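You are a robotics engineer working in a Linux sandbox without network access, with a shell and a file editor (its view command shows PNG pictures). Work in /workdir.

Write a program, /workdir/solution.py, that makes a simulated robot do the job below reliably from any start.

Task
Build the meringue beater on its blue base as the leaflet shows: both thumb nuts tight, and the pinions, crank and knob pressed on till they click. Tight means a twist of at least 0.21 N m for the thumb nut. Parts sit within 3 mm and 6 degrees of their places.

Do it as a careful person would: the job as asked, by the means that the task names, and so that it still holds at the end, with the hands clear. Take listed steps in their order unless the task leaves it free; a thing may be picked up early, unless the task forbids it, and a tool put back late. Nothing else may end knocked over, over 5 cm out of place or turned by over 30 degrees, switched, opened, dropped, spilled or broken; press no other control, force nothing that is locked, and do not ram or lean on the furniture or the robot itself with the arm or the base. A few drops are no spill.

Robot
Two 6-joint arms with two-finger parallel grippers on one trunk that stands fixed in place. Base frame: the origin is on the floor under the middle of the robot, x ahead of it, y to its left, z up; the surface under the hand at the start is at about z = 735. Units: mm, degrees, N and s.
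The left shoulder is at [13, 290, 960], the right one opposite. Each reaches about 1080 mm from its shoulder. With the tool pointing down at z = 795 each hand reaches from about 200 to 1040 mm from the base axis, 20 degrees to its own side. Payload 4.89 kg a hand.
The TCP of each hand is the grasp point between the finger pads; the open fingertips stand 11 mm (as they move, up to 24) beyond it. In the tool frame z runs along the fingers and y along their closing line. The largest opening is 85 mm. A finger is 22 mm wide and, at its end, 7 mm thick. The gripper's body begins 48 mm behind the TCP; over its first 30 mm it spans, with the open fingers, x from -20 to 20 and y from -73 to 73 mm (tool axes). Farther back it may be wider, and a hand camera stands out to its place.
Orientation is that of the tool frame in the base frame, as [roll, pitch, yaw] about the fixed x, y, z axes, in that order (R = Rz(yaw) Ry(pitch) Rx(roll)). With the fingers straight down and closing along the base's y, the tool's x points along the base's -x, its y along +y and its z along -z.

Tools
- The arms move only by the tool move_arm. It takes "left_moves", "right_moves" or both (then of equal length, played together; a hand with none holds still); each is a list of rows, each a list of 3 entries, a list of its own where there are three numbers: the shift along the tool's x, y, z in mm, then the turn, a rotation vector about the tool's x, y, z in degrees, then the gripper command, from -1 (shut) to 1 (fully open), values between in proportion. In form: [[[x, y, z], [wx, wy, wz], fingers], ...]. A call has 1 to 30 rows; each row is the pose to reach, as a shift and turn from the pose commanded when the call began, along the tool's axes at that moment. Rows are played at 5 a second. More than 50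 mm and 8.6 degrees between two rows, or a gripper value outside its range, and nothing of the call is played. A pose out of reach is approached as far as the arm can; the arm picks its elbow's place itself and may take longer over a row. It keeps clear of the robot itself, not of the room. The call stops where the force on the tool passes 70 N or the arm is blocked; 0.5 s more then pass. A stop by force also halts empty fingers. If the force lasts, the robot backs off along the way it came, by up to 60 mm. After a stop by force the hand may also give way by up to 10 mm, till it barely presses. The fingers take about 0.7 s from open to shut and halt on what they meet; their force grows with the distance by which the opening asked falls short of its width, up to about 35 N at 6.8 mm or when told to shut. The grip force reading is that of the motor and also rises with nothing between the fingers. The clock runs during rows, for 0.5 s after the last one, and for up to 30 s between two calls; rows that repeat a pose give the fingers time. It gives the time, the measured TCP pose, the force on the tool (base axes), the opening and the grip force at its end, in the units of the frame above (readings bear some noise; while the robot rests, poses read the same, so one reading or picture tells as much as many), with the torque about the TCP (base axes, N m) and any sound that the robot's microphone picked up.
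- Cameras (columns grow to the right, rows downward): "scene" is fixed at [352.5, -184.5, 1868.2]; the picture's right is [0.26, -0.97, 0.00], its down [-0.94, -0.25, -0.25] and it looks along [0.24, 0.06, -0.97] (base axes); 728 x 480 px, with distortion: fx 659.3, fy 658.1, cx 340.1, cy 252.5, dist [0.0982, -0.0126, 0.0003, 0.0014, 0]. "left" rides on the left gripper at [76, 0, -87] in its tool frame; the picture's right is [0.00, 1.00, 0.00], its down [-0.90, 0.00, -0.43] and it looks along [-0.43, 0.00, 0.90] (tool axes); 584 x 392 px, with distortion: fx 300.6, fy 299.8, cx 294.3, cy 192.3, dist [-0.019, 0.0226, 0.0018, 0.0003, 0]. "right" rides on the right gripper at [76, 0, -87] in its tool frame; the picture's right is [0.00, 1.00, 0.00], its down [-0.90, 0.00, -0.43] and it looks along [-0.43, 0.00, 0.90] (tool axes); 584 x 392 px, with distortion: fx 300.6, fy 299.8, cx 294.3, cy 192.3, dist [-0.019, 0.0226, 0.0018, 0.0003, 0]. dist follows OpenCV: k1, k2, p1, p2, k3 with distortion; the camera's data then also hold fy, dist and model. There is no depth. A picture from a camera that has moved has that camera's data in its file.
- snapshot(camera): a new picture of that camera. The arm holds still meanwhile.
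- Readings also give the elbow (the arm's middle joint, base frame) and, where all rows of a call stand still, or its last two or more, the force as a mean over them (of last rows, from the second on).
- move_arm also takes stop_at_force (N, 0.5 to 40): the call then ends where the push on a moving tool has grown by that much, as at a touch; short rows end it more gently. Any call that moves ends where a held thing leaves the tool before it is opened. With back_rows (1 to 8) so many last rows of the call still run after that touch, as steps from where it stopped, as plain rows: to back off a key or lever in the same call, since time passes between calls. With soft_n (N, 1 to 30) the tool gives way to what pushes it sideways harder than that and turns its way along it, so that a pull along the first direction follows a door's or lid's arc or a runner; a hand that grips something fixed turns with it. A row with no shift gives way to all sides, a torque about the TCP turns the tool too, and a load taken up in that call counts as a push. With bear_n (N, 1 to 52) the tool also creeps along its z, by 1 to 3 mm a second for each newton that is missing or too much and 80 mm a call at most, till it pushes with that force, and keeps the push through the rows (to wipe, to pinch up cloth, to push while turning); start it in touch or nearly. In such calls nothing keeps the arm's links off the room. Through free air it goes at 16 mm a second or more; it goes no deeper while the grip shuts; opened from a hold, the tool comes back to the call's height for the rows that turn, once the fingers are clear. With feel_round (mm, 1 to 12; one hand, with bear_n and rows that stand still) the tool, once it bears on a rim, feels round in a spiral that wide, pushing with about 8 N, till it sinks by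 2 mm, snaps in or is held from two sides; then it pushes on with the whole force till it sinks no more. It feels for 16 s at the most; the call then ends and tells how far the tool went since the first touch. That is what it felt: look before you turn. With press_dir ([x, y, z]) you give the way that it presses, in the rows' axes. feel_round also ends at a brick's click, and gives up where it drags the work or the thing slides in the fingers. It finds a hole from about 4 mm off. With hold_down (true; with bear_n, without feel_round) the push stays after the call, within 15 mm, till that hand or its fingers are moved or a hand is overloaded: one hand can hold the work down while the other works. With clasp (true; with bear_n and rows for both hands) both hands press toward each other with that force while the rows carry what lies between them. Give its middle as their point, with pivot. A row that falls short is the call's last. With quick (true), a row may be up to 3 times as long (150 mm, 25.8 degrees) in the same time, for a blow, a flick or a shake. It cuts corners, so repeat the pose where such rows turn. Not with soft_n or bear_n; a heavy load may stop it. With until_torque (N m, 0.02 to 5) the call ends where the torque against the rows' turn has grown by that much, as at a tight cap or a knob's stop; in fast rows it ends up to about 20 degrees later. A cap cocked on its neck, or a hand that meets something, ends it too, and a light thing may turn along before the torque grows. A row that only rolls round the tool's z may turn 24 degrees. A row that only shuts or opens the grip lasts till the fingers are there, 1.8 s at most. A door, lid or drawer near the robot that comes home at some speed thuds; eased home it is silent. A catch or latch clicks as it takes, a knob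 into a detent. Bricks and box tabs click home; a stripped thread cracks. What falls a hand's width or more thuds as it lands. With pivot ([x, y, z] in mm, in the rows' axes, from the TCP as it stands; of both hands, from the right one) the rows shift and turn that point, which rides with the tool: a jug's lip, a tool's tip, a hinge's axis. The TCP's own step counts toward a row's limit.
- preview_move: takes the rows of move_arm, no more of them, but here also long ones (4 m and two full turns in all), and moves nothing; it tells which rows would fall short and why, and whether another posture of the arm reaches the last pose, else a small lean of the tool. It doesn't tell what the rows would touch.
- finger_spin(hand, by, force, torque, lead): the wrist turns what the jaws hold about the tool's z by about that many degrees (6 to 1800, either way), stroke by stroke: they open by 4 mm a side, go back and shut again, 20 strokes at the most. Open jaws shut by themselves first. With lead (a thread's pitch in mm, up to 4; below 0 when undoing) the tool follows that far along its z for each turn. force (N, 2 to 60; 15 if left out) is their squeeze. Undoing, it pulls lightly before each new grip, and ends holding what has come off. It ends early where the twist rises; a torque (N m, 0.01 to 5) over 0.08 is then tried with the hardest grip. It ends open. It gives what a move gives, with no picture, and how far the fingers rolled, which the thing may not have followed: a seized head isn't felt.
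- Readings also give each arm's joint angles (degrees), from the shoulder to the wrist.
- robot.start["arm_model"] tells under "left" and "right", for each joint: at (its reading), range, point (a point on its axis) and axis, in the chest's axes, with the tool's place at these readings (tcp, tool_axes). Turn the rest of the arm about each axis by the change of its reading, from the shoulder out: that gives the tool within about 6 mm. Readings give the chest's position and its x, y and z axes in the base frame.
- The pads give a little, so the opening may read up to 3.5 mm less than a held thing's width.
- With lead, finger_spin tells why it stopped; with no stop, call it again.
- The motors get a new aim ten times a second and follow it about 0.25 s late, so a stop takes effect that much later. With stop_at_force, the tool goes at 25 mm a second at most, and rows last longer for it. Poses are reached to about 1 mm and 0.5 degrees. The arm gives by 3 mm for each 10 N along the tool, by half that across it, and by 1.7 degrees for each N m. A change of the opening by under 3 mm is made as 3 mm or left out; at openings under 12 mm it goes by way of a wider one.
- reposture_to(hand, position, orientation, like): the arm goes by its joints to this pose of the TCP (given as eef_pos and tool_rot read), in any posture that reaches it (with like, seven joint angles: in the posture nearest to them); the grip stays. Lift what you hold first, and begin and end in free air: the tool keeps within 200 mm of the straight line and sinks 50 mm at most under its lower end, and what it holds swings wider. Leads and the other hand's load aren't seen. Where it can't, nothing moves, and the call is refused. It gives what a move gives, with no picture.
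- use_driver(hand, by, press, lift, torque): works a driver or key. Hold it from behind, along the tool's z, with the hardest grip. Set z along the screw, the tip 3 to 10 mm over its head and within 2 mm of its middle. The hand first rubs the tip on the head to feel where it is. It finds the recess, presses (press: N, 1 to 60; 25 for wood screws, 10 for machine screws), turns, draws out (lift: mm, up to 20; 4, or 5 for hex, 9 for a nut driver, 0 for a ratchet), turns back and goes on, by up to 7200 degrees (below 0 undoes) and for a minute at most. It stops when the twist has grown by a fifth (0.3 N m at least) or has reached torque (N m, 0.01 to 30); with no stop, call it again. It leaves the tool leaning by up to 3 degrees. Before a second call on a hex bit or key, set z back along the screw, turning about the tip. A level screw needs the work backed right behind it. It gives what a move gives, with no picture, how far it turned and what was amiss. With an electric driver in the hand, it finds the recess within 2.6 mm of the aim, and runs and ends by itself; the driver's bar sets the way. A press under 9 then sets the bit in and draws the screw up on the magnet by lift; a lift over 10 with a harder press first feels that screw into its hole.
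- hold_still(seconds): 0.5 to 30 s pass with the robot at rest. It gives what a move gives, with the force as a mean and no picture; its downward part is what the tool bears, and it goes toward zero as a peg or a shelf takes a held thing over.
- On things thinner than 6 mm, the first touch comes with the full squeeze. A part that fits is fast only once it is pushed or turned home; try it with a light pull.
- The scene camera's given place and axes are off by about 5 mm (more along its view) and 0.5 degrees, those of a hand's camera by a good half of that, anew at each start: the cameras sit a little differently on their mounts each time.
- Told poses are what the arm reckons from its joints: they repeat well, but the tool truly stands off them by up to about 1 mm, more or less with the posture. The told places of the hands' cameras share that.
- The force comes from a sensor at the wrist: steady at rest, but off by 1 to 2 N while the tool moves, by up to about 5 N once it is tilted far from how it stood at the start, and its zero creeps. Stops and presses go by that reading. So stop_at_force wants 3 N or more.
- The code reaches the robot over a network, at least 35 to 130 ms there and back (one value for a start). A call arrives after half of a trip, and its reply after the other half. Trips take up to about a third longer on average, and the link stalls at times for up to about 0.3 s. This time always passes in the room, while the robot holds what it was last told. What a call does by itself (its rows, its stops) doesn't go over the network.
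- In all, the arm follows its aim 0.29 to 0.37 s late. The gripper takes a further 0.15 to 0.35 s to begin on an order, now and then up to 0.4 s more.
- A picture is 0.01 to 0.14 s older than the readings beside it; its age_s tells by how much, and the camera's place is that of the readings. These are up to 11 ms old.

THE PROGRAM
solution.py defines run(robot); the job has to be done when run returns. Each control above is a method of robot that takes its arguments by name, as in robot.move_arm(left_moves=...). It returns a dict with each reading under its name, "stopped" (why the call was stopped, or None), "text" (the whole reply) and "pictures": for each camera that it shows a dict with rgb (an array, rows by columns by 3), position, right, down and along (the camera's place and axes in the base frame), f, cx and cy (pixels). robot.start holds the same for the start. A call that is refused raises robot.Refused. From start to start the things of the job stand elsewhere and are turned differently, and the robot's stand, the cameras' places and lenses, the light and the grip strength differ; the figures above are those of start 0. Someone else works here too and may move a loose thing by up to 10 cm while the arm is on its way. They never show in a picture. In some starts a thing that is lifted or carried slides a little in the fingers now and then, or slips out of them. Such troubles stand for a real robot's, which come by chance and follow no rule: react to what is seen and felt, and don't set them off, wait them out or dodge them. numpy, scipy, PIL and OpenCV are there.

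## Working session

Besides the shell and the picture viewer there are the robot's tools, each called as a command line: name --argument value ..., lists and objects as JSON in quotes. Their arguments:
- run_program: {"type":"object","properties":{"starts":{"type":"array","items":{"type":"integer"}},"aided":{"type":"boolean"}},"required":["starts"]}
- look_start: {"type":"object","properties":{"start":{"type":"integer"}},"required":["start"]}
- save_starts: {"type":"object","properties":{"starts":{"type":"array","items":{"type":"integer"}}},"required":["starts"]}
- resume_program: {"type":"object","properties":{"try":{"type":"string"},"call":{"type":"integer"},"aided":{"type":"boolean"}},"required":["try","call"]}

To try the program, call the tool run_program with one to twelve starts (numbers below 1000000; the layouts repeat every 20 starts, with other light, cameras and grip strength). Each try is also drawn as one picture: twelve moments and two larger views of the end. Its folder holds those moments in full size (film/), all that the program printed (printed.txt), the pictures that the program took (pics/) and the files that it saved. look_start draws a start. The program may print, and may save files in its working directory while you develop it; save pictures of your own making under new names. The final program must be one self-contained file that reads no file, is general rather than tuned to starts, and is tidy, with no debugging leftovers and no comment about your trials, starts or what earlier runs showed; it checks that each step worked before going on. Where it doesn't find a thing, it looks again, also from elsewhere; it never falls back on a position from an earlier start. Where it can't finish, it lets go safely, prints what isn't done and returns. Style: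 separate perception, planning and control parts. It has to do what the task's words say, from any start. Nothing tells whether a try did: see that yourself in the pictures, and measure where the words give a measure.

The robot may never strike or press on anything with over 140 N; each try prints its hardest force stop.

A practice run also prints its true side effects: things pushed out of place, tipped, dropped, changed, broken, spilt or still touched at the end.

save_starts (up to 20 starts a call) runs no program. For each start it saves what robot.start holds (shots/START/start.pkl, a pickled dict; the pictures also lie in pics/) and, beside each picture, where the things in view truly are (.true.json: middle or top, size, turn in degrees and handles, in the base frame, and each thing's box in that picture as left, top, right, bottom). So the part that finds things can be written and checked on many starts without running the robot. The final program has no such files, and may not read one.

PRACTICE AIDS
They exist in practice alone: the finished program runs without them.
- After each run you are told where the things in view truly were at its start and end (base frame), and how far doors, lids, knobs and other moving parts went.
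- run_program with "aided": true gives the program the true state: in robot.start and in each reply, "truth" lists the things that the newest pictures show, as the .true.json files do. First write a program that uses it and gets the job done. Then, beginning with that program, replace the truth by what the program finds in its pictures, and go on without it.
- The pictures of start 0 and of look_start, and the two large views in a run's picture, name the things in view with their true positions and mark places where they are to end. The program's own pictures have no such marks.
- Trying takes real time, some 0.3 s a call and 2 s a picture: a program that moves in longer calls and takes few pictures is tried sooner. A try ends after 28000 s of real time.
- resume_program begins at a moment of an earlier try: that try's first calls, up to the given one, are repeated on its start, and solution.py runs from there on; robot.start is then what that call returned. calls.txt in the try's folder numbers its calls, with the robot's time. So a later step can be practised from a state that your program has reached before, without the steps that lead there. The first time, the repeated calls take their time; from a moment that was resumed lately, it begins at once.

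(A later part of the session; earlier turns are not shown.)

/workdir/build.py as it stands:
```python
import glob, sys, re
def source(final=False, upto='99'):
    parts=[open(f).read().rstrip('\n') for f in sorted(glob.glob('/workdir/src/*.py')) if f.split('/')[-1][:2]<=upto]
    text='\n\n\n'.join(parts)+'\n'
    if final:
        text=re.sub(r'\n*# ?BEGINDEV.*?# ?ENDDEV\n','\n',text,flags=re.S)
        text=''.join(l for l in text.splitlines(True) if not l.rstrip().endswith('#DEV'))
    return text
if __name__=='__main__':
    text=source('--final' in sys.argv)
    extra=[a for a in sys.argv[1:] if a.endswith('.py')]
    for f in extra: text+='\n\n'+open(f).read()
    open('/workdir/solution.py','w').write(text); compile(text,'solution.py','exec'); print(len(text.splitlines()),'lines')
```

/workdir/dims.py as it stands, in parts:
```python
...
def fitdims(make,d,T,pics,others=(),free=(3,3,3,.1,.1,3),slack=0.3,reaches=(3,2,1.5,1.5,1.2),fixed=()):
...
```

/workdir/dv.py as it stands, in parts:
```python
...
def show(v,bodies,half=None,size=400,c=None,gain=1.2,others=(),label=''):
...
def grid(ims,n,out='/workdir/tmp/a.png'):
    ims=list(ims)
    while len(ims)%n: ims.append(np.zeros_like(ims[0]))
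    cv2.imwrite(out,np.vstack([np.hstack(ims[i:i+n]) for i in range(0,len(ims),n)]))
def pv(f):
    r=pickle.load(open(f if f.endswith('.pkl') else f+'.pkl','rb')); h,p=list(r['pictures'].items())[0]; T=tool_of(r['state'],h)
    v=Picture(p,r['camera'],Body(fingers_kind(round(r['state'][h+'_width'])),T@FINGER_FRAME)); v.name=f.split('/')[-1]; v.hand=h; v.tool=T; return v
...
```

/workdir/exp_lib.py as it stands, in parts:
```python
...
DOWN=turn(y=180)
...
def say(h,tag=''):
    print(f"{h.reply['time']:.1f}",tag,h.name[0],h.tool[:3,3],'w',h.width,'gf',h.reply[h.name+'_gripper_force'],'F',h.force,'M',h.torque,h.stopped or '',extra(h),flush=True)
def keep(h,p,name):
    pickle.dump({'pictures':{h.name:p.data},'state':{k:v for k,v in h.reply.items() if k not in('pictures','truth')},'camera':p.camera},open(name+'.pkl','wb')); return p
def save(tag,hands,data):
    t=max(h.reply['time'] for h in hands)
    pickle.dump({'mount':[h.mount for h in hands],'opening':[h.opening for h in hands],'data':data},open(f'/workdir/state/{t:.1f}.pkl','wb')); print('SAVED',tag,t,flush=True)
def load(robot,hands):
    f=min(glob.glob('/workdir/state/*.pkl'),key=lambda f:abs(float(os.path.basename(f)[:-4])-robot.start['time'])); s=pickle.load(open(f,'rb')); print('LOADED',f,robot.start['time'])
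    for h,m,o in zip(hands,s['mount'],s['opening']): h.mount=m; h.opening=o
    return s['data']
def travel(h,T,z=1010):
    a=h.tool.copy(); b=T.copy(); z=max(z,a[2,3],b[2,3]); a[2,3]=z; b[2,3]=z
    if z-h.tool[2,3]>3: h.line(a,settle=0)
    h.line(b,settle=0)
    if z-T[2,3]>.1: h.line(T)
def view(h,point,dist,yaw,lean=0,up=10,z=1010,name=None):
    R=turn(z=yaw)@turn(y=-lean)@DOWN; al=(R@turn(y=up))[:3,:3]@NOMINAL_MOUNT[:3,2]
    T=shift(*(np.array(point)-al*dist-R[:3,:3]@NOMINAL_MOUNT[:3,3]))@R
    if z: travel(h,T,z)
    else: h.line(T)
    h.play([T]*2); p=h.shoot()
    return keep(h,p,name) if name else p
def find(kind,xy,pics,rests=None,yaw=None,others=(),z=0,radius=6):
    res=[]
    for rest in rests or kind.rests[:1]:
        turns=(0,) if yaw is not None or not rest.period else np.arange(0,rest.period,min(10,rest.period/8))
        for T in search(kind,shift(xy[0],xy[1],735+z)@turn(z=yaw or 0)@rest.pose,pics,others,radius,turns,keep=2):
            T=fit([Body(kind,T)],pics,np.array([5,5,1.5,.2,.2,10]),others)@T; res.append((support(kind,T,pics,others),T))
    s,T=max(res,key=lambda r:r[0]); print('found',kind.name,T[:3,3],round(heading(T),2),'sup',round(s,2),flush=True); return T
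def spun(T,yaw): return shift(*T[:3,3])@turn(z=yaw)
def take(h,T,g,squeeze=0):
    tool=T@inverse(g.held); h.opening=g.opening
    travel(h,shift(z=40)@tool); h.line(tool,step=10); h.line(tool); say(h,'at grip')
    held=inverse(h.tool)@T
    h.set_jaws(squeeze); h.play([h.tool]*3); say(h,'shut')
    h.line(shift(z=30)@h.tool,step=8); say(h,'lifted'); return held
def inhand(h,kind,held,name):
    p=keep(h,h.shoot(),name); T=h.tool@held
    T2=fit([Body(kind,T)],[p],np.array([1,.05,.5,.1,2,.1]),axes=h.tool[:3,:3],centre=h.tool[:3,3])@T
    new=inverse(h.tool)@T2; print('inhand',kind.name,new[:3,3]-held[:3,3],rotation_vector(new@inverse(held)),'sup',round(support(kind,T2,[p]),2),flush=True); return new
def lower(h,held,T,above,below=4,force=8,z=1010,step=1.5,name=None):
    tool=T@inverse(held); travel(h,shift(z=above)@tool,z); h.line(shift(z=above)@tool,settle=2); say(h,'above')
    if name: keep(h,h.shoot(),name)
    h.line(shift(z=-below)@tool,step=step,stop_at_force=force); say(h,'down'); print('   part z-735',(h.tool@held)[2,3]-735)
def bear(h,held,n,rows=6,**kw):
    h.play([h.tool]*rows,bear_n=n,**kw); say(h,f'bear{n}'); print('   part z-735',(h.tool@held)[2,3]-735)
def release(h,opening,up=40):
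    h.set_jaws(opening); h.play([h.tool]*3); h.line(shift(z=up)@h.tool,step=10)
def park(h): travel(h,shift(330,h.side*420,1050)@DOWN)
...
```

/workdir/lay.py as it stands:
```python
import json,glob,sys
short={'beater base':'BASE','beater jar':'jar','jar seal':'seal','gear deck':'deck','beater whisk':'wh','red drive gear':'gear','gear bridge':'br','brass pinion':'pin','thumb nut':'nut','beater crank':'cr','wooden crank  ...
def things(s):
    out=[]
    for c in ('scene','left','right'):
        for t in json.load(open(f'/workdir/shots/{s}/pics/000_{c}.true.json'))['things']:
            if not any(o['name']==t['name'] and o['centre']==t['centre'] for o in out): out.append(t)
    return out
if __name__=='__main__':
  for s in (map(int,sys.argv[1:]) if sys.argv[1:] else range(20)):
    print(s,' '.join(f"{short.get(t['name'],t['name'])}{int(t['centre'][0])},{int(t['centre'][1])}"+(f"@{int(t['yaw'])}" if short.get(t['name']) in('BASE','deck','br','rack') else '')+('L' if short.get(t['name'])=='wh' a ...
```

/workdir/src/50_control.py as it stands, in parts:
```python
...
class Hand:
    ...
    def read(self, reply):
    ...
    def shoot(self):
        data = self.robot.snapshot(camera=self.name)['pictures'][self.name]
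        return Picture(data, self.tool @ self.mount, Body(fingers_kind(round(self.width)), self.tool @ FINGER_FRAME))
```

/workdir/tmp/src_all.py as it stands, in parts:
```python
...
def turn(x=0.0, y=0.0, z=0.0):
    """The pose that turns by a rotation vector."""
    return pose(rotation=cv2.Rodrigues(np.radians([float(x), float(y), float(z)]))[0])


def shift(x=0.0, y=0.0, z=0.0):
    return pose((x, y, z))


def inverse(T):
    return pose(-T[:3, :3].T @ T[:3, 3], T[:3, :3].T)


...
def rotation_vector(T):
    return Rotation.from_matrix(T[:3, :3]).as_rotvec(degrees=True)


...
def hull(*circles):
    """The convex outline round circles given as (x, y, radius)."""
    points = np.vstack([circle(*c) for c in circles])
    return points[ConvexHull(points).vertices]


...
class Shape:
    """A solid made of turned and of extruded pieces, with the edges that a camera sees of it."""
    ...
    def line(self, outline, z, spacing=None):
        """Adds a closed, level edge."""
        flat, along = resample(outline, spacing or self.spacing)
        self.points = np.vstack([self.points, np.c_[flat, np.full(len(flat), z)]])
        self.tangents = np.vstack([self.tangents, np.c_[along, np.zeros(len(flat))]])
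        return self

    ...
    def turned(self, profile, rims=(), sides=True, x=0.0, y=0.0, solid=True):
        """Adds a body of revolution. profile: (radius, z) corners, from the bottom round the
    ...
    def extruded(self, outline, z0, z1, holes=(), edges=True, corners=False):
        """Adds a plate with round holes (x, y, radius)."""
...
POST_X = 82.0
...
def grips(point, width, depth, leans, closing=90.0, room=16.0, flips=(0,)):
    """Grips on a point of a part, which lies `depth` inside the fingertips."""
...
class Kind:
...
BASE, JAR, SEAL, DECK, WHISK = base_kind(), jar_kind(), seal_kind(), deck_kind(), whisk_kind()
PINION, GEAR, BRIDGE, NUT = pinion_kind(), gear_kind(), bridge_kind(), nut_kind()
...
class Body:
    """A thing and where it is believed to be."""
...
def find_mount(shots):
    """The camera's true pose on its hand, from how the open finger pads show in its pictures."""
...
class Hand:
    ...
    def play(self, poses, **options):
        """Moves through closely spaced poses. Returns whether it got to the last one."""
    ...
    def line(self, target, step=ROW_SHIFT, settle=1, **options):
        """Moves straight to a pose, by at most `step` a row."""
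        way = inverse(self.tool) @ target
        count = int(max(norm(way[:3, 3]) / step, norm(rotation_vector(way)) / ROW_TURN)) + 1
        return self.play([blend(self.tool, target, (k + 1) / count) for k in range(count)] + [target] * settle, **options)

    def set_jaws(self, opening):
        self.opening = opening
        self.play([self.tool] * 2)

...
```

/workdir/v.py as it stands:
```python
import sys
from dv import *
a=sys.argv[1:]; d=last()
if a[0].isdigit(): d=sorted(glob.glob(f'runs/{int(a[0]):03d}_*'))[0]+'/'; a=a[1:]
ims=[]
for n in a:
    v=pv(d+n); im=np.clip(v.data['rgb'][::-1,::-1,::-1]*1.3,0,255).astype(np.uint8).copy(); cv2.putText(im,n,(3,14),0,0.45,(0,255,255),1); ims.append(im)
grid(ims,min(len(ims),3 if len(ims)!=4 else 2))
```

resume_program --try "007_start3" --call 251 --aided true

```text
start 3: the program ran to its end; ended at 678 s after 189 calls; force stops 0; side effects: none; picture: runs/008_start3/film.png
truly, at the start (base frame, mm): beater base middle [679.0, -57.0, 829.0], turned -90.0 degrees; beater jar middle [547.0, 397.0, 791.0], turned 25.0 degrees; jar seal middle [693.0, 143.0, 741.0], turned -105.0 degrees; gear deck middle [739.0, -307.0, 752.0], turned -95.0 degrees; beater whisk middle [771.0, 184.0, 805.0], turned -127.0 degrees; beater whisk middle [785.0, 18.0, 805.0], turned 3.0 degrees; red drive gear middle [451.0, -176.0, 763.0], turned 151.0 degrees; gear bridge middle [631.0, -290.0, 754.0], turned -90.0 degrees; brass pinion middle [451.0, -100.0, 743.0], turned 104.0 degrees; brass pinion middle [498.0, 190.0, 743.0], turned -110.0 degrees; thumb nut middle [555.0, -359.0, 743.0], turned 159.0 degrees; thumb nut middle [543.0, -20.0, 743.0], turned 30.0 degrees; beater crank middle [453.0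, -278.0, 744.0], turned 41.0 degrees; wooden crank knob middle [328.0, 49.0, 746.0], turned 116.0 degrees; bridge rest middle [625.0, -290.0, 743.0], turned -90.0 degrees; gear block middle [537.0, -225.0, 744.0], turned -90.0 degrees
truly, at the end (base frame, mm): beater base middle [679.0, -57.0, 829.0], turned -90.0 degrees; beater jar middle [680.0, -57.0, 806.0], turned 24.0 degrees; jar seal middle [680.0, -57.0, 861.0], turned -106.0 degrees; gear deck middle [680.0, -57.0, 884.0], turned -90.0 degrees; beater whisk middle [668.0, -36.0, 829.0], turned -124.0 degrees; beater whisk middle [668.0, -78.0, 829.0], turned 2.0 degrees; red drive gear middle [700.0, -57.0, 897.0], turned 150.0 degrees; gear bridge middle [691.0, -57.0, 904.0], turned -91.0 degrees; brass pinion middle [668.0, -78.0, 891.0], turned 105.0 degrees; brass pinion middle [668.0, -36.0, 891.0], turned -101.0 degrees; thumb nut middle [555.0, -359.0, 743.0], turned 159.0 degrees; thumb nut middle [543.0, -20.0, 743.0], turned 30.0 degrees; beater crank middle [453.0, -278.0, 744.0], turned 41.0 degrees; wooden crank knob middle [328.0, 49.0, 746.0], turned 116.0 degrees; gear block middle [537.0, -225.0, 744.0], turned -90.0 degrees; leaflet middle [922.0, -40.0, 868.0], turned -90.0 degrees
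 902. ] w 20.4 gf 35.3 F [-5.5 -2.6 39.6] M [-0.23  0.18  0.  ]  
   part z-735 140.4144555299663
477.8 bear45 r [668.5 -77.5 901.8] w 20.4 gf 35.1 F [-7.3 -3.3 45.5] M [-0.24  0.17 -0.01]  
   part z-735 140.2145940905085
479.8 bear50 r [668.4 -77.5 901.8] w 20.4 gf 34.9 F [-5.  -3.  49.6] M [-0.23  0.18  0.  ]  
   part z-735 140.21582048015284
SAVED pinion1 496.1
found pinion [498.36 189.64 734.63] 29.24 sup 0.35
517.1 at grip l [498.9 189.7 761.4] w 36.4 gf 0.1 F [-0.1 -0.4  0.4] M [ 0.04 -0.03 -0.01]  
520.2 shut l [498.9 189.7 761.4] w 20.9 gf 35.3 F [-0.1 -0.2  0.2] M [ 0.02 -0.03 -0.01]  
522.0 lifted l [498.7 189.7 791.4] w 20.9 gf 34.5 F [ 0.1 -0.3 -0.8] M [ 0.04  0.   -0.02]  
530.2 above l [668.  -35.  932.3] w 20.9 gf 35.0 F [ 0.3 -0.4 -0.2] M [ 0.04  0.03 -0.01]  
534.6 down l [667.3 -36.3 910.5] w 20.9 gf 35.2 F [-0.6  0.   6. ] M [ 0.05 -0.02 -0.01]  
   part z-735 148.73080133514338
538.3 bear50 l [668.3 -36.1 901.3] w 20.4 gf 35.0 F [-6.3  5.8 50. ] M [0.24 0.22 0.02]  
   part z-735 139.52671704462
SAVED pinion2 555.8
found gear [ 451.   -175.84  735.25] 30.54 sup 0.36
576.7 at grip r [ 451.3 -175.9  786.9] w 26.7 gf 0.0 F [0.1 0.3 0. ] M [-0.03  0.02 -0.01]  
579.8 shut r [ 451.2 -176.1  786. ] w 10.8 gf 34.7 F [-0.2  0.   0.1] M [ 0.   -0.01  0.  ]  
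581.5 lifted r [ 450.9 -176.3  816.6] w 10.8 gf 34.9 F [ 0.2  0.1 -0.7] M [-0.01  0.   -0.04]  
589.5 above r [699.2 -56.8 956.6] w 10.8 gf 35.3 F [ 0.6  0.3 -0.6] M [-0.04  0.08  0.02]  
595.8 down r [698.4 -56.5 920. ] w 10.8 gf 34.7 F [ 0.6 -1.7  4.4] M [-0.11  0.02  0.  ]  
   part z-735 133.34502814971313
597.9 bear6 r [698.3 -56.6 919.9] w 10.8 gf 34.8 F [2.2 0.  5.4] M [-0.06  0.03  0.  ]  
   part z-735 133.24464770228008
SAVED gear 608.3
found bridge [ 619.1  -289.48  750.69] -89.97 sup 0.93
632.0 at grip r [ 630.8 -289.1  770.6] w 64.0 gf 0.0 F [0.3 0.8 0.2] M [-0.11  0.04 -0.01]  
635.7 shut r [ 630.8 -289.1  770.6] w 47.6 gf 34.5 F [-0.6  0.9  0.9] M [-0.01 -0.01  0.02]  
637.5 lifted r [ 630.7 -289.1  801. ] w 47.6 gf 34.5 F [ 0.5  0.7 -1.4] M [-0.1   0.07 -0.02]  
inhand bridge [-0.24  0.03  0.51] [-0.04 -0.24  0.02] sup 0.8
646.8 above r [690.7 -56.3 952.3] w 47.6 gf 34.3 F [ 0.1  0.6 -1. ] M [-0.08  0.    0.01]  
652.5 down r [691.  -56.3 920.4] w 47.6 gf 34.5 F [-1.  -0.3  3.9] M [-0.01  0.03 -0.02]  
   part z-735 165.48858451629087
654.4 bear6 r [690.9 -56.2 920. ] w 47.6 gf 35.1 F [1.4 0.4 6.1] M [-0.01 -0.06 -0.01]  
   part z-735 165.02758123369983
SAVED bridge 677.4
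```

```bash
cd /workdir && grep -n "" runs/008_start3/printed.txt | sed -n 8,36p | cut -c1-170; python3 v.py pinion_above pinion_on pinion_done s5 gear_above gear_done bridge_above bridge_done s6; tail -1 runs/008_start3/calls.txt
```

```text
8:   part z-735 38.379280960001665
9:SAVED whisks 416.7
10:found pinion [451.08 -99.92 734.72] 14.02 sup 0.34
11:443.4 at grip r [ 451.3 -100.3  761.3] w 36.8 gf 0.0 F [0.1 0.4 0. ] M [-0.06  0.02 -0.02]  
12:446.5 shut r [451.1 -99.3 761.4] w 20.4 gf 34.3 F [0.  0.6 0.1] M [-0.08  0.   -0.02]  
13:448.3 lifted r [ 451.3 -100.   791.2] w 20.4 gf 34.8 F [ 0.2  0.  -0.4] M [ 0.01  0.02 -0.02]  
14:456.2 above r [666.4 -77.5 932. ] w 20.4 gf 34.9 F [ 0.2  0.5 -0.6] M [-0.07  0.02 -0.02]  
15:460.4 down r [667.1 -77.6 913.2] w 20.4 gf 34.8 F [-0.2  0.   1.1] M [ 0.   -0.05 -0.01] stopped in row 17 (right hand): the force on the tool changed by as much as wa
16:   part z-735 151.61626245972366
17:462.3 bear5 r [667.1 -77.6 913.2] w 20.4 gf 34.7 F [-0.7 -0.1  4.2] M [-0.04  0.   -0.01]  
18:   part z-735 151.61575315573737
19:464.2 bear10 r [667.1 -77.6 913.1] w 20.4 gf 34.9 F [-1.6 -0.8 10.5] M [-0.05  0.08 -0.02]  
20:   part z-735 151.5153248319773
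21:466.2 bear15 r [667.1 -77.6 913. ] w 20.4 gf 34.6 F [-2.6 -1.1 14. ] M [-0.07  0.06  0.  ]  
22:   part z-735 151.41532483197727
23:468.1 bear20 r [667.1 -77.6 912.8] w 20.4 gf 34.7 F [-3.7 -1.5 20.6] M [-0.1   0.1  -0.01]  
24:   part z-735 151.2147111301083
25:470.0 bear25 r [667.4 -77.6 909.6] w 20.4 gf 34.6 F [-3.9 -1.9 22. ] M [-0.1   0.12  0.  ]  
26:   part z-735 148.01452575386884
27:472.0 bear30 r [668.3 -77.7 902.2] w 20.4 gf 34.6 F [-2.4 -1.2 24.6] M [-0.18  0.09 -0.01]  
28:   part z-735 140.6143979536032
29:473.9 bear35 r [668.4 -77.6 902.1] w 20.4 gf 34.2 F [-4.8 -2.5 35.6] M [-0.18  0.18 -0.01]  
30:   part z-735 140.51439795360318
31:475.9 bear40 r [668.4 -77.6 902. ] w 20.4 gf 35.3 F [-5.5 -2.6 39.6] M [-0.23  0.18  0.  ]  
32:   part z-735 140.4144555299663
33:477.8 bear45 r [668.5 -77.5 901.8] w 20.4 gf 35.1 F [-7.3 -3.3 45.5] M [-0.24  0.17 -0.01]  
34:   part z-735 140.2145940905085
35:479.8 bear50 r [668.4 -77.5 901.8] w 20.4 gf 34.9 F [-5.  -3.  49.6] M [-0.23  0.18  0.  ]  
36:   part z-735 140.21582048015284
440 677.5 s snapshot
```

View /workdir/tmp/a.png

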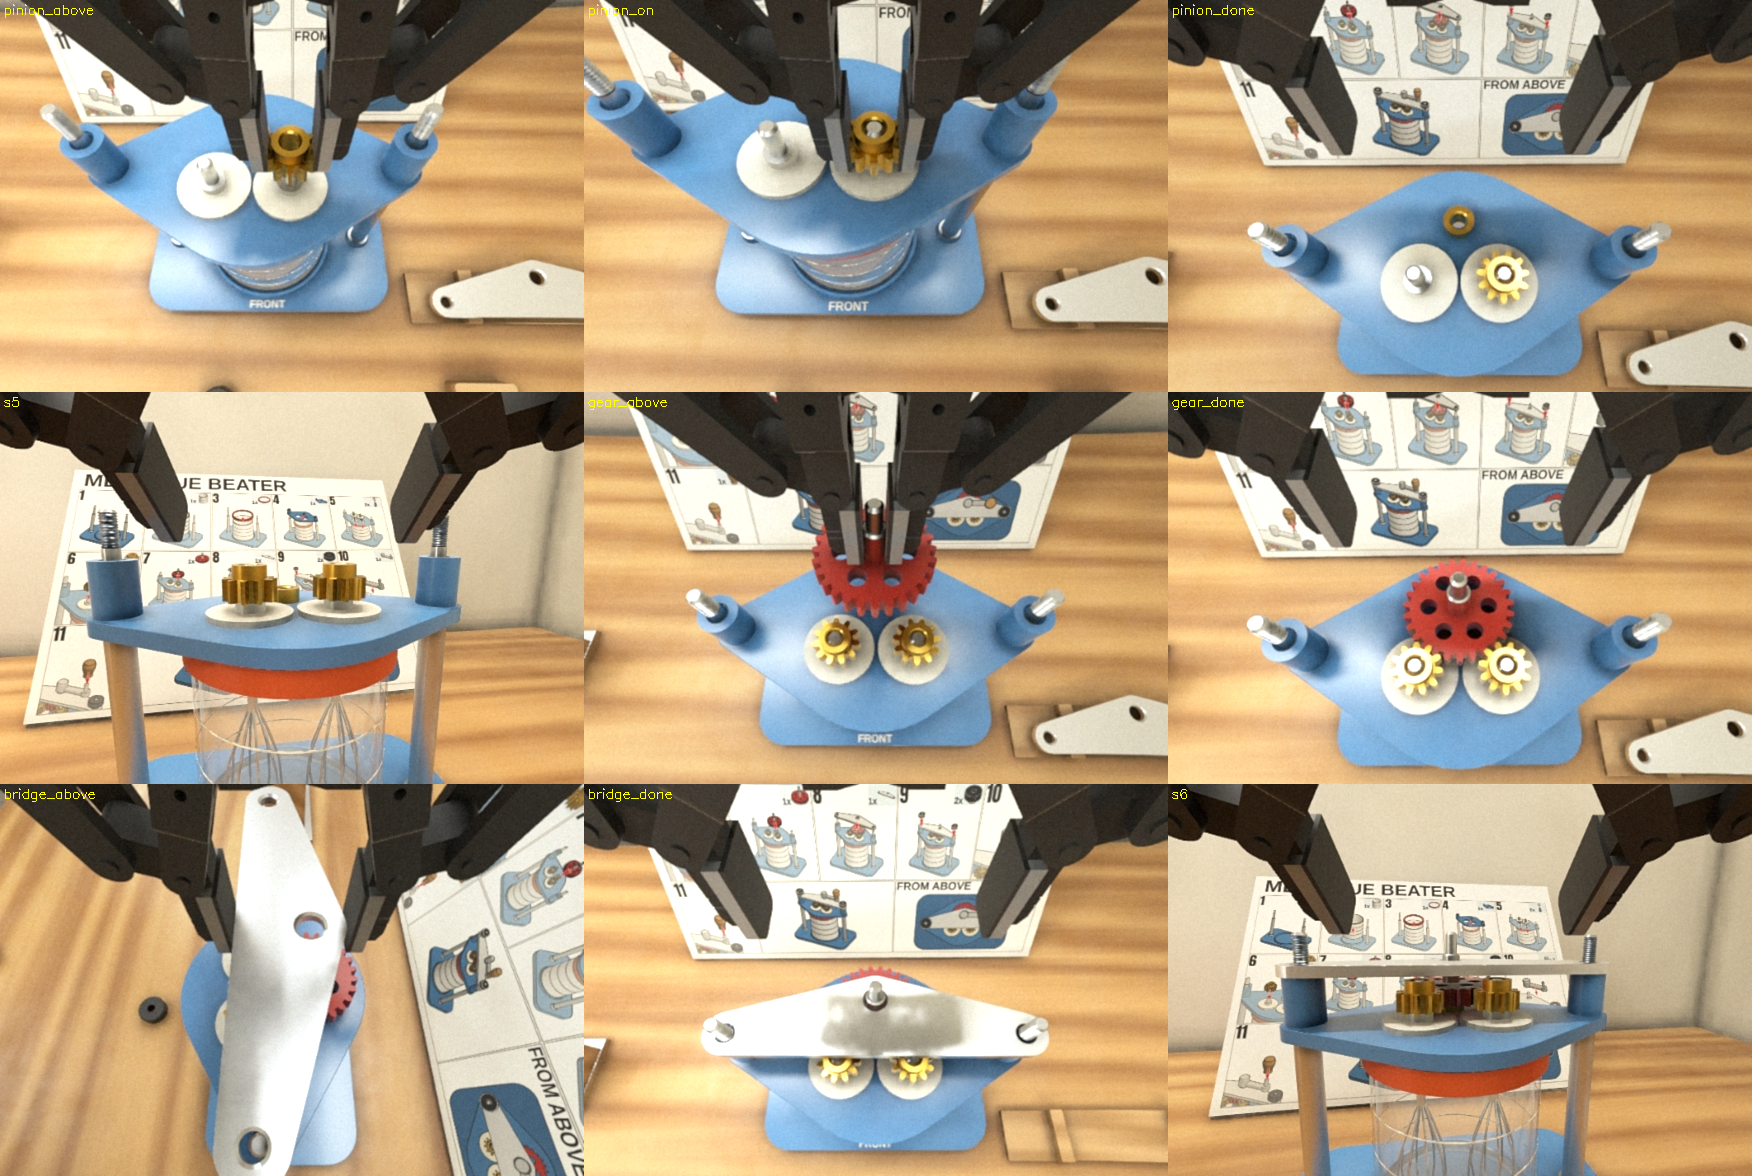

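```bash
cd /workdir && cat > d2.py <<'EOF'
from dims import *
B=shift(679.5,-56.8,735)@turn(z=-90.2)
v=pv('runs/008_start3/s5'); a=pv('runs/008_start3/pinion_in'); b=pv('runs/008_start3/pinion_above')
held=inverse(shift(451.3,-100.3,761.3)@turn(y=180))@shift(451.08,-99.92,735)@turn(z=14)
grid([show(v,[],18,500,c=(668,-36,888)),show(v,[],18,500,c=(668,-78,888)),show(a,[Body(PINION,a.tool@held)],25,500)],3)
EOF
python3 d2.py; grep -il click runs/008_start3/*.txt
```

```text
(no output)
```

View /workdir/tmp/a.png

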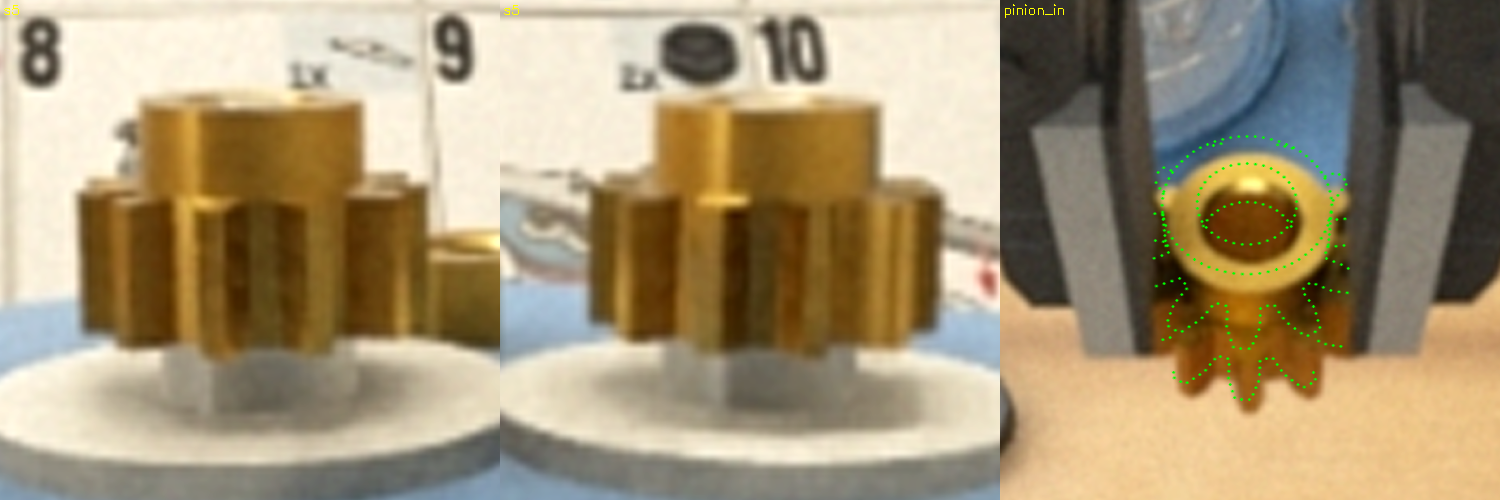

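```bash
cd /workdir && grep -E " (456\.[0-9]|460\.[0-9]|555\.[0-9]|556\.[0-9]) s" runs/008_start3/calls.txt; cat > e4.py <<'EOF'
def full(h): print({k:v for k,v in h.reply.items() if not k.startswith(('left','right','chest','truth','pictures','text'))}, h.reply['text'][-300:].replace('\n','|'))
def run(robot):
    L,R=hands=Hand(robot,'left'),Hand(robot,'right')
    D=load(robot,hands); R.opening=0
    R.line(shift(z=-24)@R.tool,step=1.5,stop_at_force=8); say(R); full(R)
    for n in (10,16,20):
        R.play([R.tool]*6,bear_n=n); say(R); full(R)
    release(R,37,30); R.set_jaws(0); R.play([R.tool]*3)
    R.line(shift(z=-24)@R.tool,step=1.5,stop_at_force=5); say(R)
    for n in (20,30,40,50):
        R.play([R.tool]*8,bear_n=n); say(R); full(R)
EOF
python3 build.py exp_lib.py e4.py
```

```text
306 456.2 s move_arm
307 456.3 s snapshot
308 460.4 s move_arm
364 555.8 s move_arm
802 lines
```

resume_program --try "008_start3" --call 306

```text
start 3: the program ran to its end; ended at 486 s after 14 calls; force stops 0; side effects: beater pinion0 is still touched; picture: runs/009_start3/film.png
truly, at the start (base frame, mm): beater base middle [679.0, -57.0, 829.0], turned -90.0 degrees; beater jar middle [547.0, 397.0, 791.0], turned 25.0 degrees; jar seal middle [693.0, 143.0, 741.0], turned -105.0 degrees; gear deck middle [739.0, -307.0, 752.0], turned -95.0 degrees; beater whisk middle [771.0, 184.0, 805.0], turned -127.0 degrees; beater whisk middle [785.0, 18.0, 805.0], turned 3.0 degrees; red drive gear middle [451.0, -176.0, 763.0], turned 151.0 degrees; gear bridge middle [631.0, -290.0, 754.0], turned -90.0 degrees; brass pinion middle [451.0, -100.0, 743.0], turned 104.0 degrees; brass pinion middle [498.0, 190.0, 743.0], turned -110.0 degrees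; thumb nut middle [555.0, -359.0, 743.0], turned 159.0 degrees; thumb nut middle [543.0, -20.0, 743.0], turned 30.0 degrees; beater crank middle [453.0, -278.0, 744.0], turned 41.0 degrees; wooden crank knob middle [328.0, 49.0, 746.0], turned 116.0 degrees; bridge rest middle [625.0, -290.0, 743.0], turned -90.0 degrees; gear block middle [537.0, -225.0, 744.0], turned -90.0 degrees
truly, at the end (base frame, mm): beater base middle [679.0, -57.0, 829.0], turned -90.0 degrees; beater jar middle [680.0, -57.0, 806.0], turned 24.0 degrees; jar seal middle [680.0, -57.0, 861.0], turned -106.0 degrees; gear deck middle [680.0, -57.0, 884.0], turned -90.0 degrees; beater whisk middle [668.0, -36.0, 829.0], turned -128.0 degrees; beater whisk middle [667.0, -77.0, 829.0], turned 2.0 degrees; red drive gear middle [451.0, -176.0, 763.0], turned 151.0 degrees; gear bridge middle [631.0, -290.0, 754.0], turned -90.0 degrees; brass pinion middle [667.0, -77.0, 891.0], turned 105.0 degrees; brass pinion middle [498.0, 190.0, 743.0], turned -110.0 degrees; thumb nut middle [555.0, -359.0, 743.0], turned 159.0 degrees; thumb nut middle [543.0, -20.0, 743.0], turned 30.0 degrees; beater crank middle [453.0, -278.0, 744.0], turned 41.0 degrees; wooden crank knob middle [328.0, 49.0, 746.0], turned 116.0 degrees; gear block middle [537.0, -225.0, 744.0], turned -90.0 degrees; leaflet middle [922.0, -40.0, 868.0], turned -90.0 degrees
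tool's z of: [150.0, -190.0]|chest position: [-0.5, 0.1, 960.2]|chest axes: [[1.0, 0.0, 0.0005], [0.0, 1.0, 0.0], [-0.0005, 0.0, 1.0]]
466.5  r [667.1 -77.3 910.3] w 20.4 gf 35.0 F [-3.5 -1.5 18.4] M [-0.07  0.09  0.01]  
{'stopped': None, 'time': 466.5} 0.4|right_gripper_force: 35.0|right_joint angles: [18.2, 32.6, 0.0, 82.5, 115.1, 89.7, 18.1]|right_elbow: [275.1, -342.1, 1318.0]|right joints allow a turn about the tool's z of: [150.0, -190.0]|chest position: [-0.5, 0.1, 960.2]|chest axes: [[1.0, 0.0, 0.0005], [0.0, 1.0, 0.0], [-0.0005, 0.0, 1.0]]
477.1  r [667.  -77.1 924.1] w 0.0 gf 28.0 F [0.2 0.5 1.4] M [-0.07  0.04  0.01] stopped in row 8 (right hand): the force on the tool changed by as much as was asked; the commanded pose now lies on the row's line, as far along as the tool got 
479.4  r [667.  -77.1 923.8] w 0.0 gf 25.1 F [-3.7 -2.  20.6] M [-0.05  0.17  0.01]  
{'stopped': None, 'time': 479.4} 0.0|right_gripper_force: 25.1|right_joint angles: [18.3, 31.8, 0.0, 81.7, 113.7, 89.7, 18.1]|right_elbow: [270.2, -342.9, 1321.1]|right joints allow a turn about the tool's z of: [150.0, -190.0]|chest position: [-0.6, 0.1, 960.2]|chest axes: [[1.0, 0.0, 0.0006], [0.0, 1.0, 0.0], [-0.0006, 0.0, 1.0]]
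481.8  r [666.9 -77.1 922.9] w 0.0 gf 24.3 F [-5.5 -2.3 28.5] M [-0.17  0.19  0.02]  
{'stopped': None, 'time': 481.8, 'heard': 'snap'} pper_force: 24.3|right_joint angles: [18.3, 31.8, 0.0, 81.8, 114.0, 89.8, 18.1]|right_elbow: [271.0, -342.9, 1320.9]|right joints allow a turn about the tool's z of: [150.0, -190.0]|chest position: [-0.7, -0.0, 960.1]|chest axes: [[1.0, 0.0, 0.0008], [0.0, 1.0, 0.0], [-0.0008, 0.0, 1.0]]|heard: snap
484.1  r [667.  -77.1 922.8] w 0.0 gf 25.1 F [-7.7 -3.5 38.9] M [-0.18  0.26  0.01]  
{'stopped': None, 'time': 484.1} .0|right_gripper_force: 25.1|right_joint angles: [18.3, 31.8, 0.0, 81.9, 114.1, 89.8, 18.1]|right_elbow: [271.0, -342.9, 1320.9]|right joints allow a turn about the tool's z of: [150.0, -190.0]|chest position: [-0.9, -0.0, 960.1]|chest axes: [[1.0, 0.0, 0.0011], [0.0, 1.0, 0.0], [-0.0011, 0.0, 1.0]]
486.5  r [667.1 -77.  922.8] w 0.0 gf 25.2 F [-10.1  -4.7  50.8] M [-0.19  0.34  0.02]  
{'stopped': None, 'time': 486.5} .0|right_gripper_force: 25.2|right_joint angles: [18.3, 31.9, 0.0, 81.9, 114.2, 89.8, 18.1]|right_elbow: [271.0, -342.9, 1320.9]|right joints allow a turn about the tool's z of: [150.0, -190.0]|chest position: [-1.2, -0.0, 960.1]|chest axes: [[1.0, 0.0, 0.0014], [0.0, 1.0, 0.0], [-0.0014, 0.0, 1.0]]
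```

```bash
cd /workdir
sed -i "s/self.clicked = .*/self.heard = reply.get('heard') or ''/" src/50_control.py
sed -i "s/h.stopped or '',extra(h)/(h.stopped or '')[:70],h.heard,extra(h)/; s/print('   part z-735',(h.tool@held)\[2,3\]-735)/print('   z',round((h.tool@held)[2,3]-735,1))/" exp_lib.py
cat > e5.py <<'EOF'
def full(h): print({k:v for k,v in h.reply.items() if not k.startswith(('left','right','chest','truth','pictures','text'))})
def run(robot):
    L,R=hands=Hand(robot,'left'),Hand(robot,'right')
    D=load(robot,hands); B=shift(679.3,-56.6,735)@turn(z=-90.3); park(L)
    T=find(NUT,(555,-359),[view(R,(555,-359,745),150,y,z=980) for y in (80,0)])
    held=take(R,spun(T,0),NUT.grips[0]); travel(R,shift(z=200)@R.tool,0); held=inhand(R,NUT,held,'nut_in')
    tool=spun(B@shift(POST_X,0,200),0)@inverse(held); travel(R,tool,990)
    view(L,(679,-139,930),120,-70,lean=58,up=-3,name='nut_side',z=1060) if False else None
    lower(R,held,spun(B@shift(POST_X,0,180),0),14,below=3,z=0,name='nut_above',force=5); bear(R,held,5); save('nut on',hands,D)
    for k in range(4):
        R.read(robot.finger_spin(hand='right',by=720,force=15,torque=0.3,lead=1.25)); say(R,'spin'); full(R); print(rotation_vector(R.tool@inverse(DOWN)))
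        print([t['centre'] for t in robot.snapshot(camera='right')['truth'] if t['name']=='thumb nut'])
        if R.stopped: break
    keep(R,R.shoot(),'nut_spun'); save('nut spun',hands,D)
EOF
python3 build.py exp_lib.py e5.py
```

```text
805 lines
```

resume_program --try "008_start3" --call 440 --aided true

```text
start 3: the program ran to its end; ended at 901 s after 39 calls; force stops 1, the hardest at 108 N; side effects: none; picture: runs/010_start3/film.png
truly, at the start (base frame, mm): beater base middle [679.0, -57.0, 829.0], turned -90.0 degrees; beater jar middle [547.0, 397.0, 791.0], turned 25.0 degrees; jar seal middle [693.0, 143.0, 741.0], turned -105.0 degrees; gear deck middle [739.0, -307.0, 752.0], turned -95.0 degrees; beater whisk middle [771.0, 184.0, 805.0], turned -127.0 degrees; beater whisk middle [785.0, 18.0, 805.0], turned 3.0 degrees; red drive gear middle [451.0, -176.0, 763.0], turned 151.0 degrees; gear bridge middle [631.0, -290.0, 754.0], turned -90.0 degrees; brass pinion middle [451.0, -100.0, 743.0], turned 104.0 degrees; brass pinion middle [498.0, 190.0, 743.0], turned -110.0 degrees; thumb nut middle [555.0, -359.0, 743.0], turned 159.0 degrees; thumb nut middle [543.0, -20.0, 743.0], turned 30.0 degrees; beater crank middle [453.0, -278.0, 744.0], turned 41.0 degrees; wooden crank knob middle [328.0, 49.0, 746.0], turned 116.0 degrees; bridge rest middle [625.0, -290.0, 743.0], turned -90.0 degrees; gear block middle [537.0, -225.0, 744.0], turned -90.0 degrees
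truly, at the end (base frame, mm): beater base middle [683.0, -58.0, 829.0], turned -92.0 degrees; beater jar middle [683.0, -57.0, 806.0], turned 22.0 degrees; jar seal middle [683.0, -57.0, 861.0], turned -108.0 degrees; gear deck middle [683.0, -59.0, 884.0], turned -92.0 degrees; beater whisk middle [672.0, -38.0, 829.0], turned -129.0 degrees; beater whisk middle [671.0, -79.0, 829.0], turned -2.0 degrees; red drive gear middle [715.0, -69.0, 902.0], turned 150.0 degrees; gear bridge middle [631.0, -290.0, 754.0], turned -90.0 degrees; brass pinion middle [671.0, -79.0, 891.0], turned 103.0 degrees; brass pinion middle [497.0, 191.0, 743.0], turned -102.0 degrees; thumb nut middle [680.0, -140.0, 915.0], turned 30.0 degrees; thumb nut middle [543.0, -20.0, 743.0], turned 30.0 degrees; beater crank middle [453.0, -278.0, 744.0], turned 41.0 degrees; wooden crank knob middle [328.0, 49.0, 746.0], turned 116.0 degrees; bridge rest middle [625.0, -290.0, 743.0], turned -90.0 degrees; gear block middle [537.0, -225.0, 744.0], turned -90.0 degrees
LOADED /workdir/state/677.4.pkl 672.8
found nut [ 555.22 -359.06  734.76] -3.52 sup 0.71
698.8 at grip r [ 555.3 -358.9  763.2] w 43.3 gf 0.0 F [-0.4  0.2  0.3] M [ 0.   -0.05 -0.01]   
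701.7 shut r [ 555.3 -358.9  763.3] w 27.6 gf 34.6 F [-0.2  0.2  0.4] M [ 0.   -0.02 -0.01]   
703.4 lifted r [ 555.2 -358.7  793.7] w 27.6 gf 34.8 F [-0.3  0.2 -0.8] M [-0.02 -0.04 -0.01]   
inhand nut [-0.22  0.06  0.46] [-0.05  0.58  0.  ] sup 0.6
714.6 above r [ 678.  -138.4  957.9] w 27.6 gf 35.0 F [ 0.3  0.2 -0.2] M [ 0.    0.05 -0.01]   
716.9 down r [ 677.9 -138.4  951.5] w 27.6 gf 34.7 F [-0.1  0.4  0.6] M [-0.04 -0.04  0.  ] stopped in row 8 (right hand): the force on the tool changed by as muc  
   z 187.6
718.9 bear5 r [ 678.3 -138.3  951.5] w 27.6 gf 35.6 F [-1.5  0.2  6. ] M [-0.1  -0.05 -0.01]   
   z 187.6
SAVED nut on 718.9
772.8 spin r [ 679.7 -140.   942.8] w 41.2 gf 0.0 F [ 0.2  0.5 -0.5] M [-0.07  0.04  0.  ]   
{'stopped': None, 'time': 772.8, 'stops so far': '1, the hardest at 108 N', 'fingers rolled': 720.0, 'strokes': 6}
[ 0.7 -0.4  0.6]
[[680.0, -140.0, 920.0], [543.0, -20.0, 743.0]]
829.4 spin r [ 679.5 -140.   940.9] w 41.2 gf 0.1 F [ 0.   0.2 -0.2] M [ 0.   -0.02  0.  ]   
{'stopped': None, 'time': 829.4, 'stops so far': '1, the hardest at 108 N', 'fingers rolled': 720.0, 'strokes': 6}
[ 0.9  -0.49  1.1 ]
[[680.0, -140.0, 918.0], [543.0, -20.0, 743.0]]
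884.0 spin r [ 680.5 -140.5  938.2] w 41.2 gf 0.0 F [-0.1  0.2 -0.2] M [-0.03 -0.02 -0.03]   
{'stopped': None, 'time': 884.0, 'stops so far': '1, the hardest at 108 N', 'fingers rolled': 720.0, 'strokes': 6}
[ 2.1  -0.48  0.91]
[[680.0, -140.0, 915.0], [543.0, -20.0, 743.0]]
901.1 spin r [ 680.1 -140.3  937.9] w 41.2 gf 0.1 F [0.2 0.2 0.1] M [-0.03  0.    0.  ] the twist at the wrist rose to the torque asked for  
{'stopped': 'the twist at the wrist rose to the torque asked for', 'time': 901.1, 'stops so far': '1, the hardest at 108 N', 'fingers rolled': 96.0, 'strokes': 3}
[  2.09   0.54 -77.31]
[[680.0, -140.0, 915.0], [543.0, -20.0, 743.0]]
SAVED nut spun 901.1
```

```bash
cd /workdir
cat > d1.py <<'EOF'
from dims import *
P=[pv('runs/006_start3/'+n) for n in 'base0 base90 base-60 baseL0 baseL-90 baseL60'.split()]
for h in ('left','right'):
    M=find_mount([p.data for p in P[:6] if p.hand==h])
    for p in P:
        if p.hand==h: p.camera=p.tool@M
P+=[pv('runs/007_start3/'+n) for n in 's0 s1 s2'.split()]+[pv('runs/006_start3/seal_done2')]
def make(d):
    globals().update(d)
    s=Shape(3.01).extruded(hull(*[(i*(ax-cr),j*(ay-cr),cr) for i in (1,-1) for j in (1,-1)]),z0,t)
    s.turned([(ri,t),(ro,t),(ro,rt),(ri,rt)],rims=(0,1,2,3),sides=False)
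    for x in (px,-px): s.turned([(0,t),(fr,t),(fr,fz),(pr,fz),(pr,sz),(tr,sz),(tr,tz),(0,tz)],rims=(1,2,4,6),x=x)
    return Kind('base',s,'blue',[])
oth=[Body(SEAL,shift(679,-57,858))]
d,T,K=fitdims(make,dict(ax=106.2,ay=66.2,cr=26,z0=0,t=13.6,ri=52.3,ro=55.5,rt=19,px=82,fr=9.2,fz=19.3,pr=6.8,sz=131.5,tr=3.85,tz=186.7),shift(679,-56.7,735)@turn(z=-90.2),P,free=(3,3,0,0,0,3),slack=.6)
grid([show(P[6],[Body(K,T)],35,560,c=c) for c in ((630,30,745),(625,-57,750),(679,25,755))]+[show(p,[Body(K,T)],h,560,c=c) for p,c,h in ((P[0],(640,0,745),45),(P[7],(679,25,865),25),(P[9],(679,25,910),25))],3)
EOF
python3 d1.py
```

```text
ax=105.96(0.06) ay=65.97(0.04) cr=26.18(0.17) z0=-2.10(0.17) t=14.28(0.11) ri=52.60(0.04) ro=54.90(0.04) rt=20.09(0.13) px=81.87(0.04) fr=9.19(0.07) fz=20.90(0.17) pr=6.82(0.02) sz=131.68(0.13) tr=3.87(0.02) tz=186.83(0.13)
pose [678.88 -56.78 735.  ] [ -0.     0.   -90.23] res 0.26 offs 0.48
```

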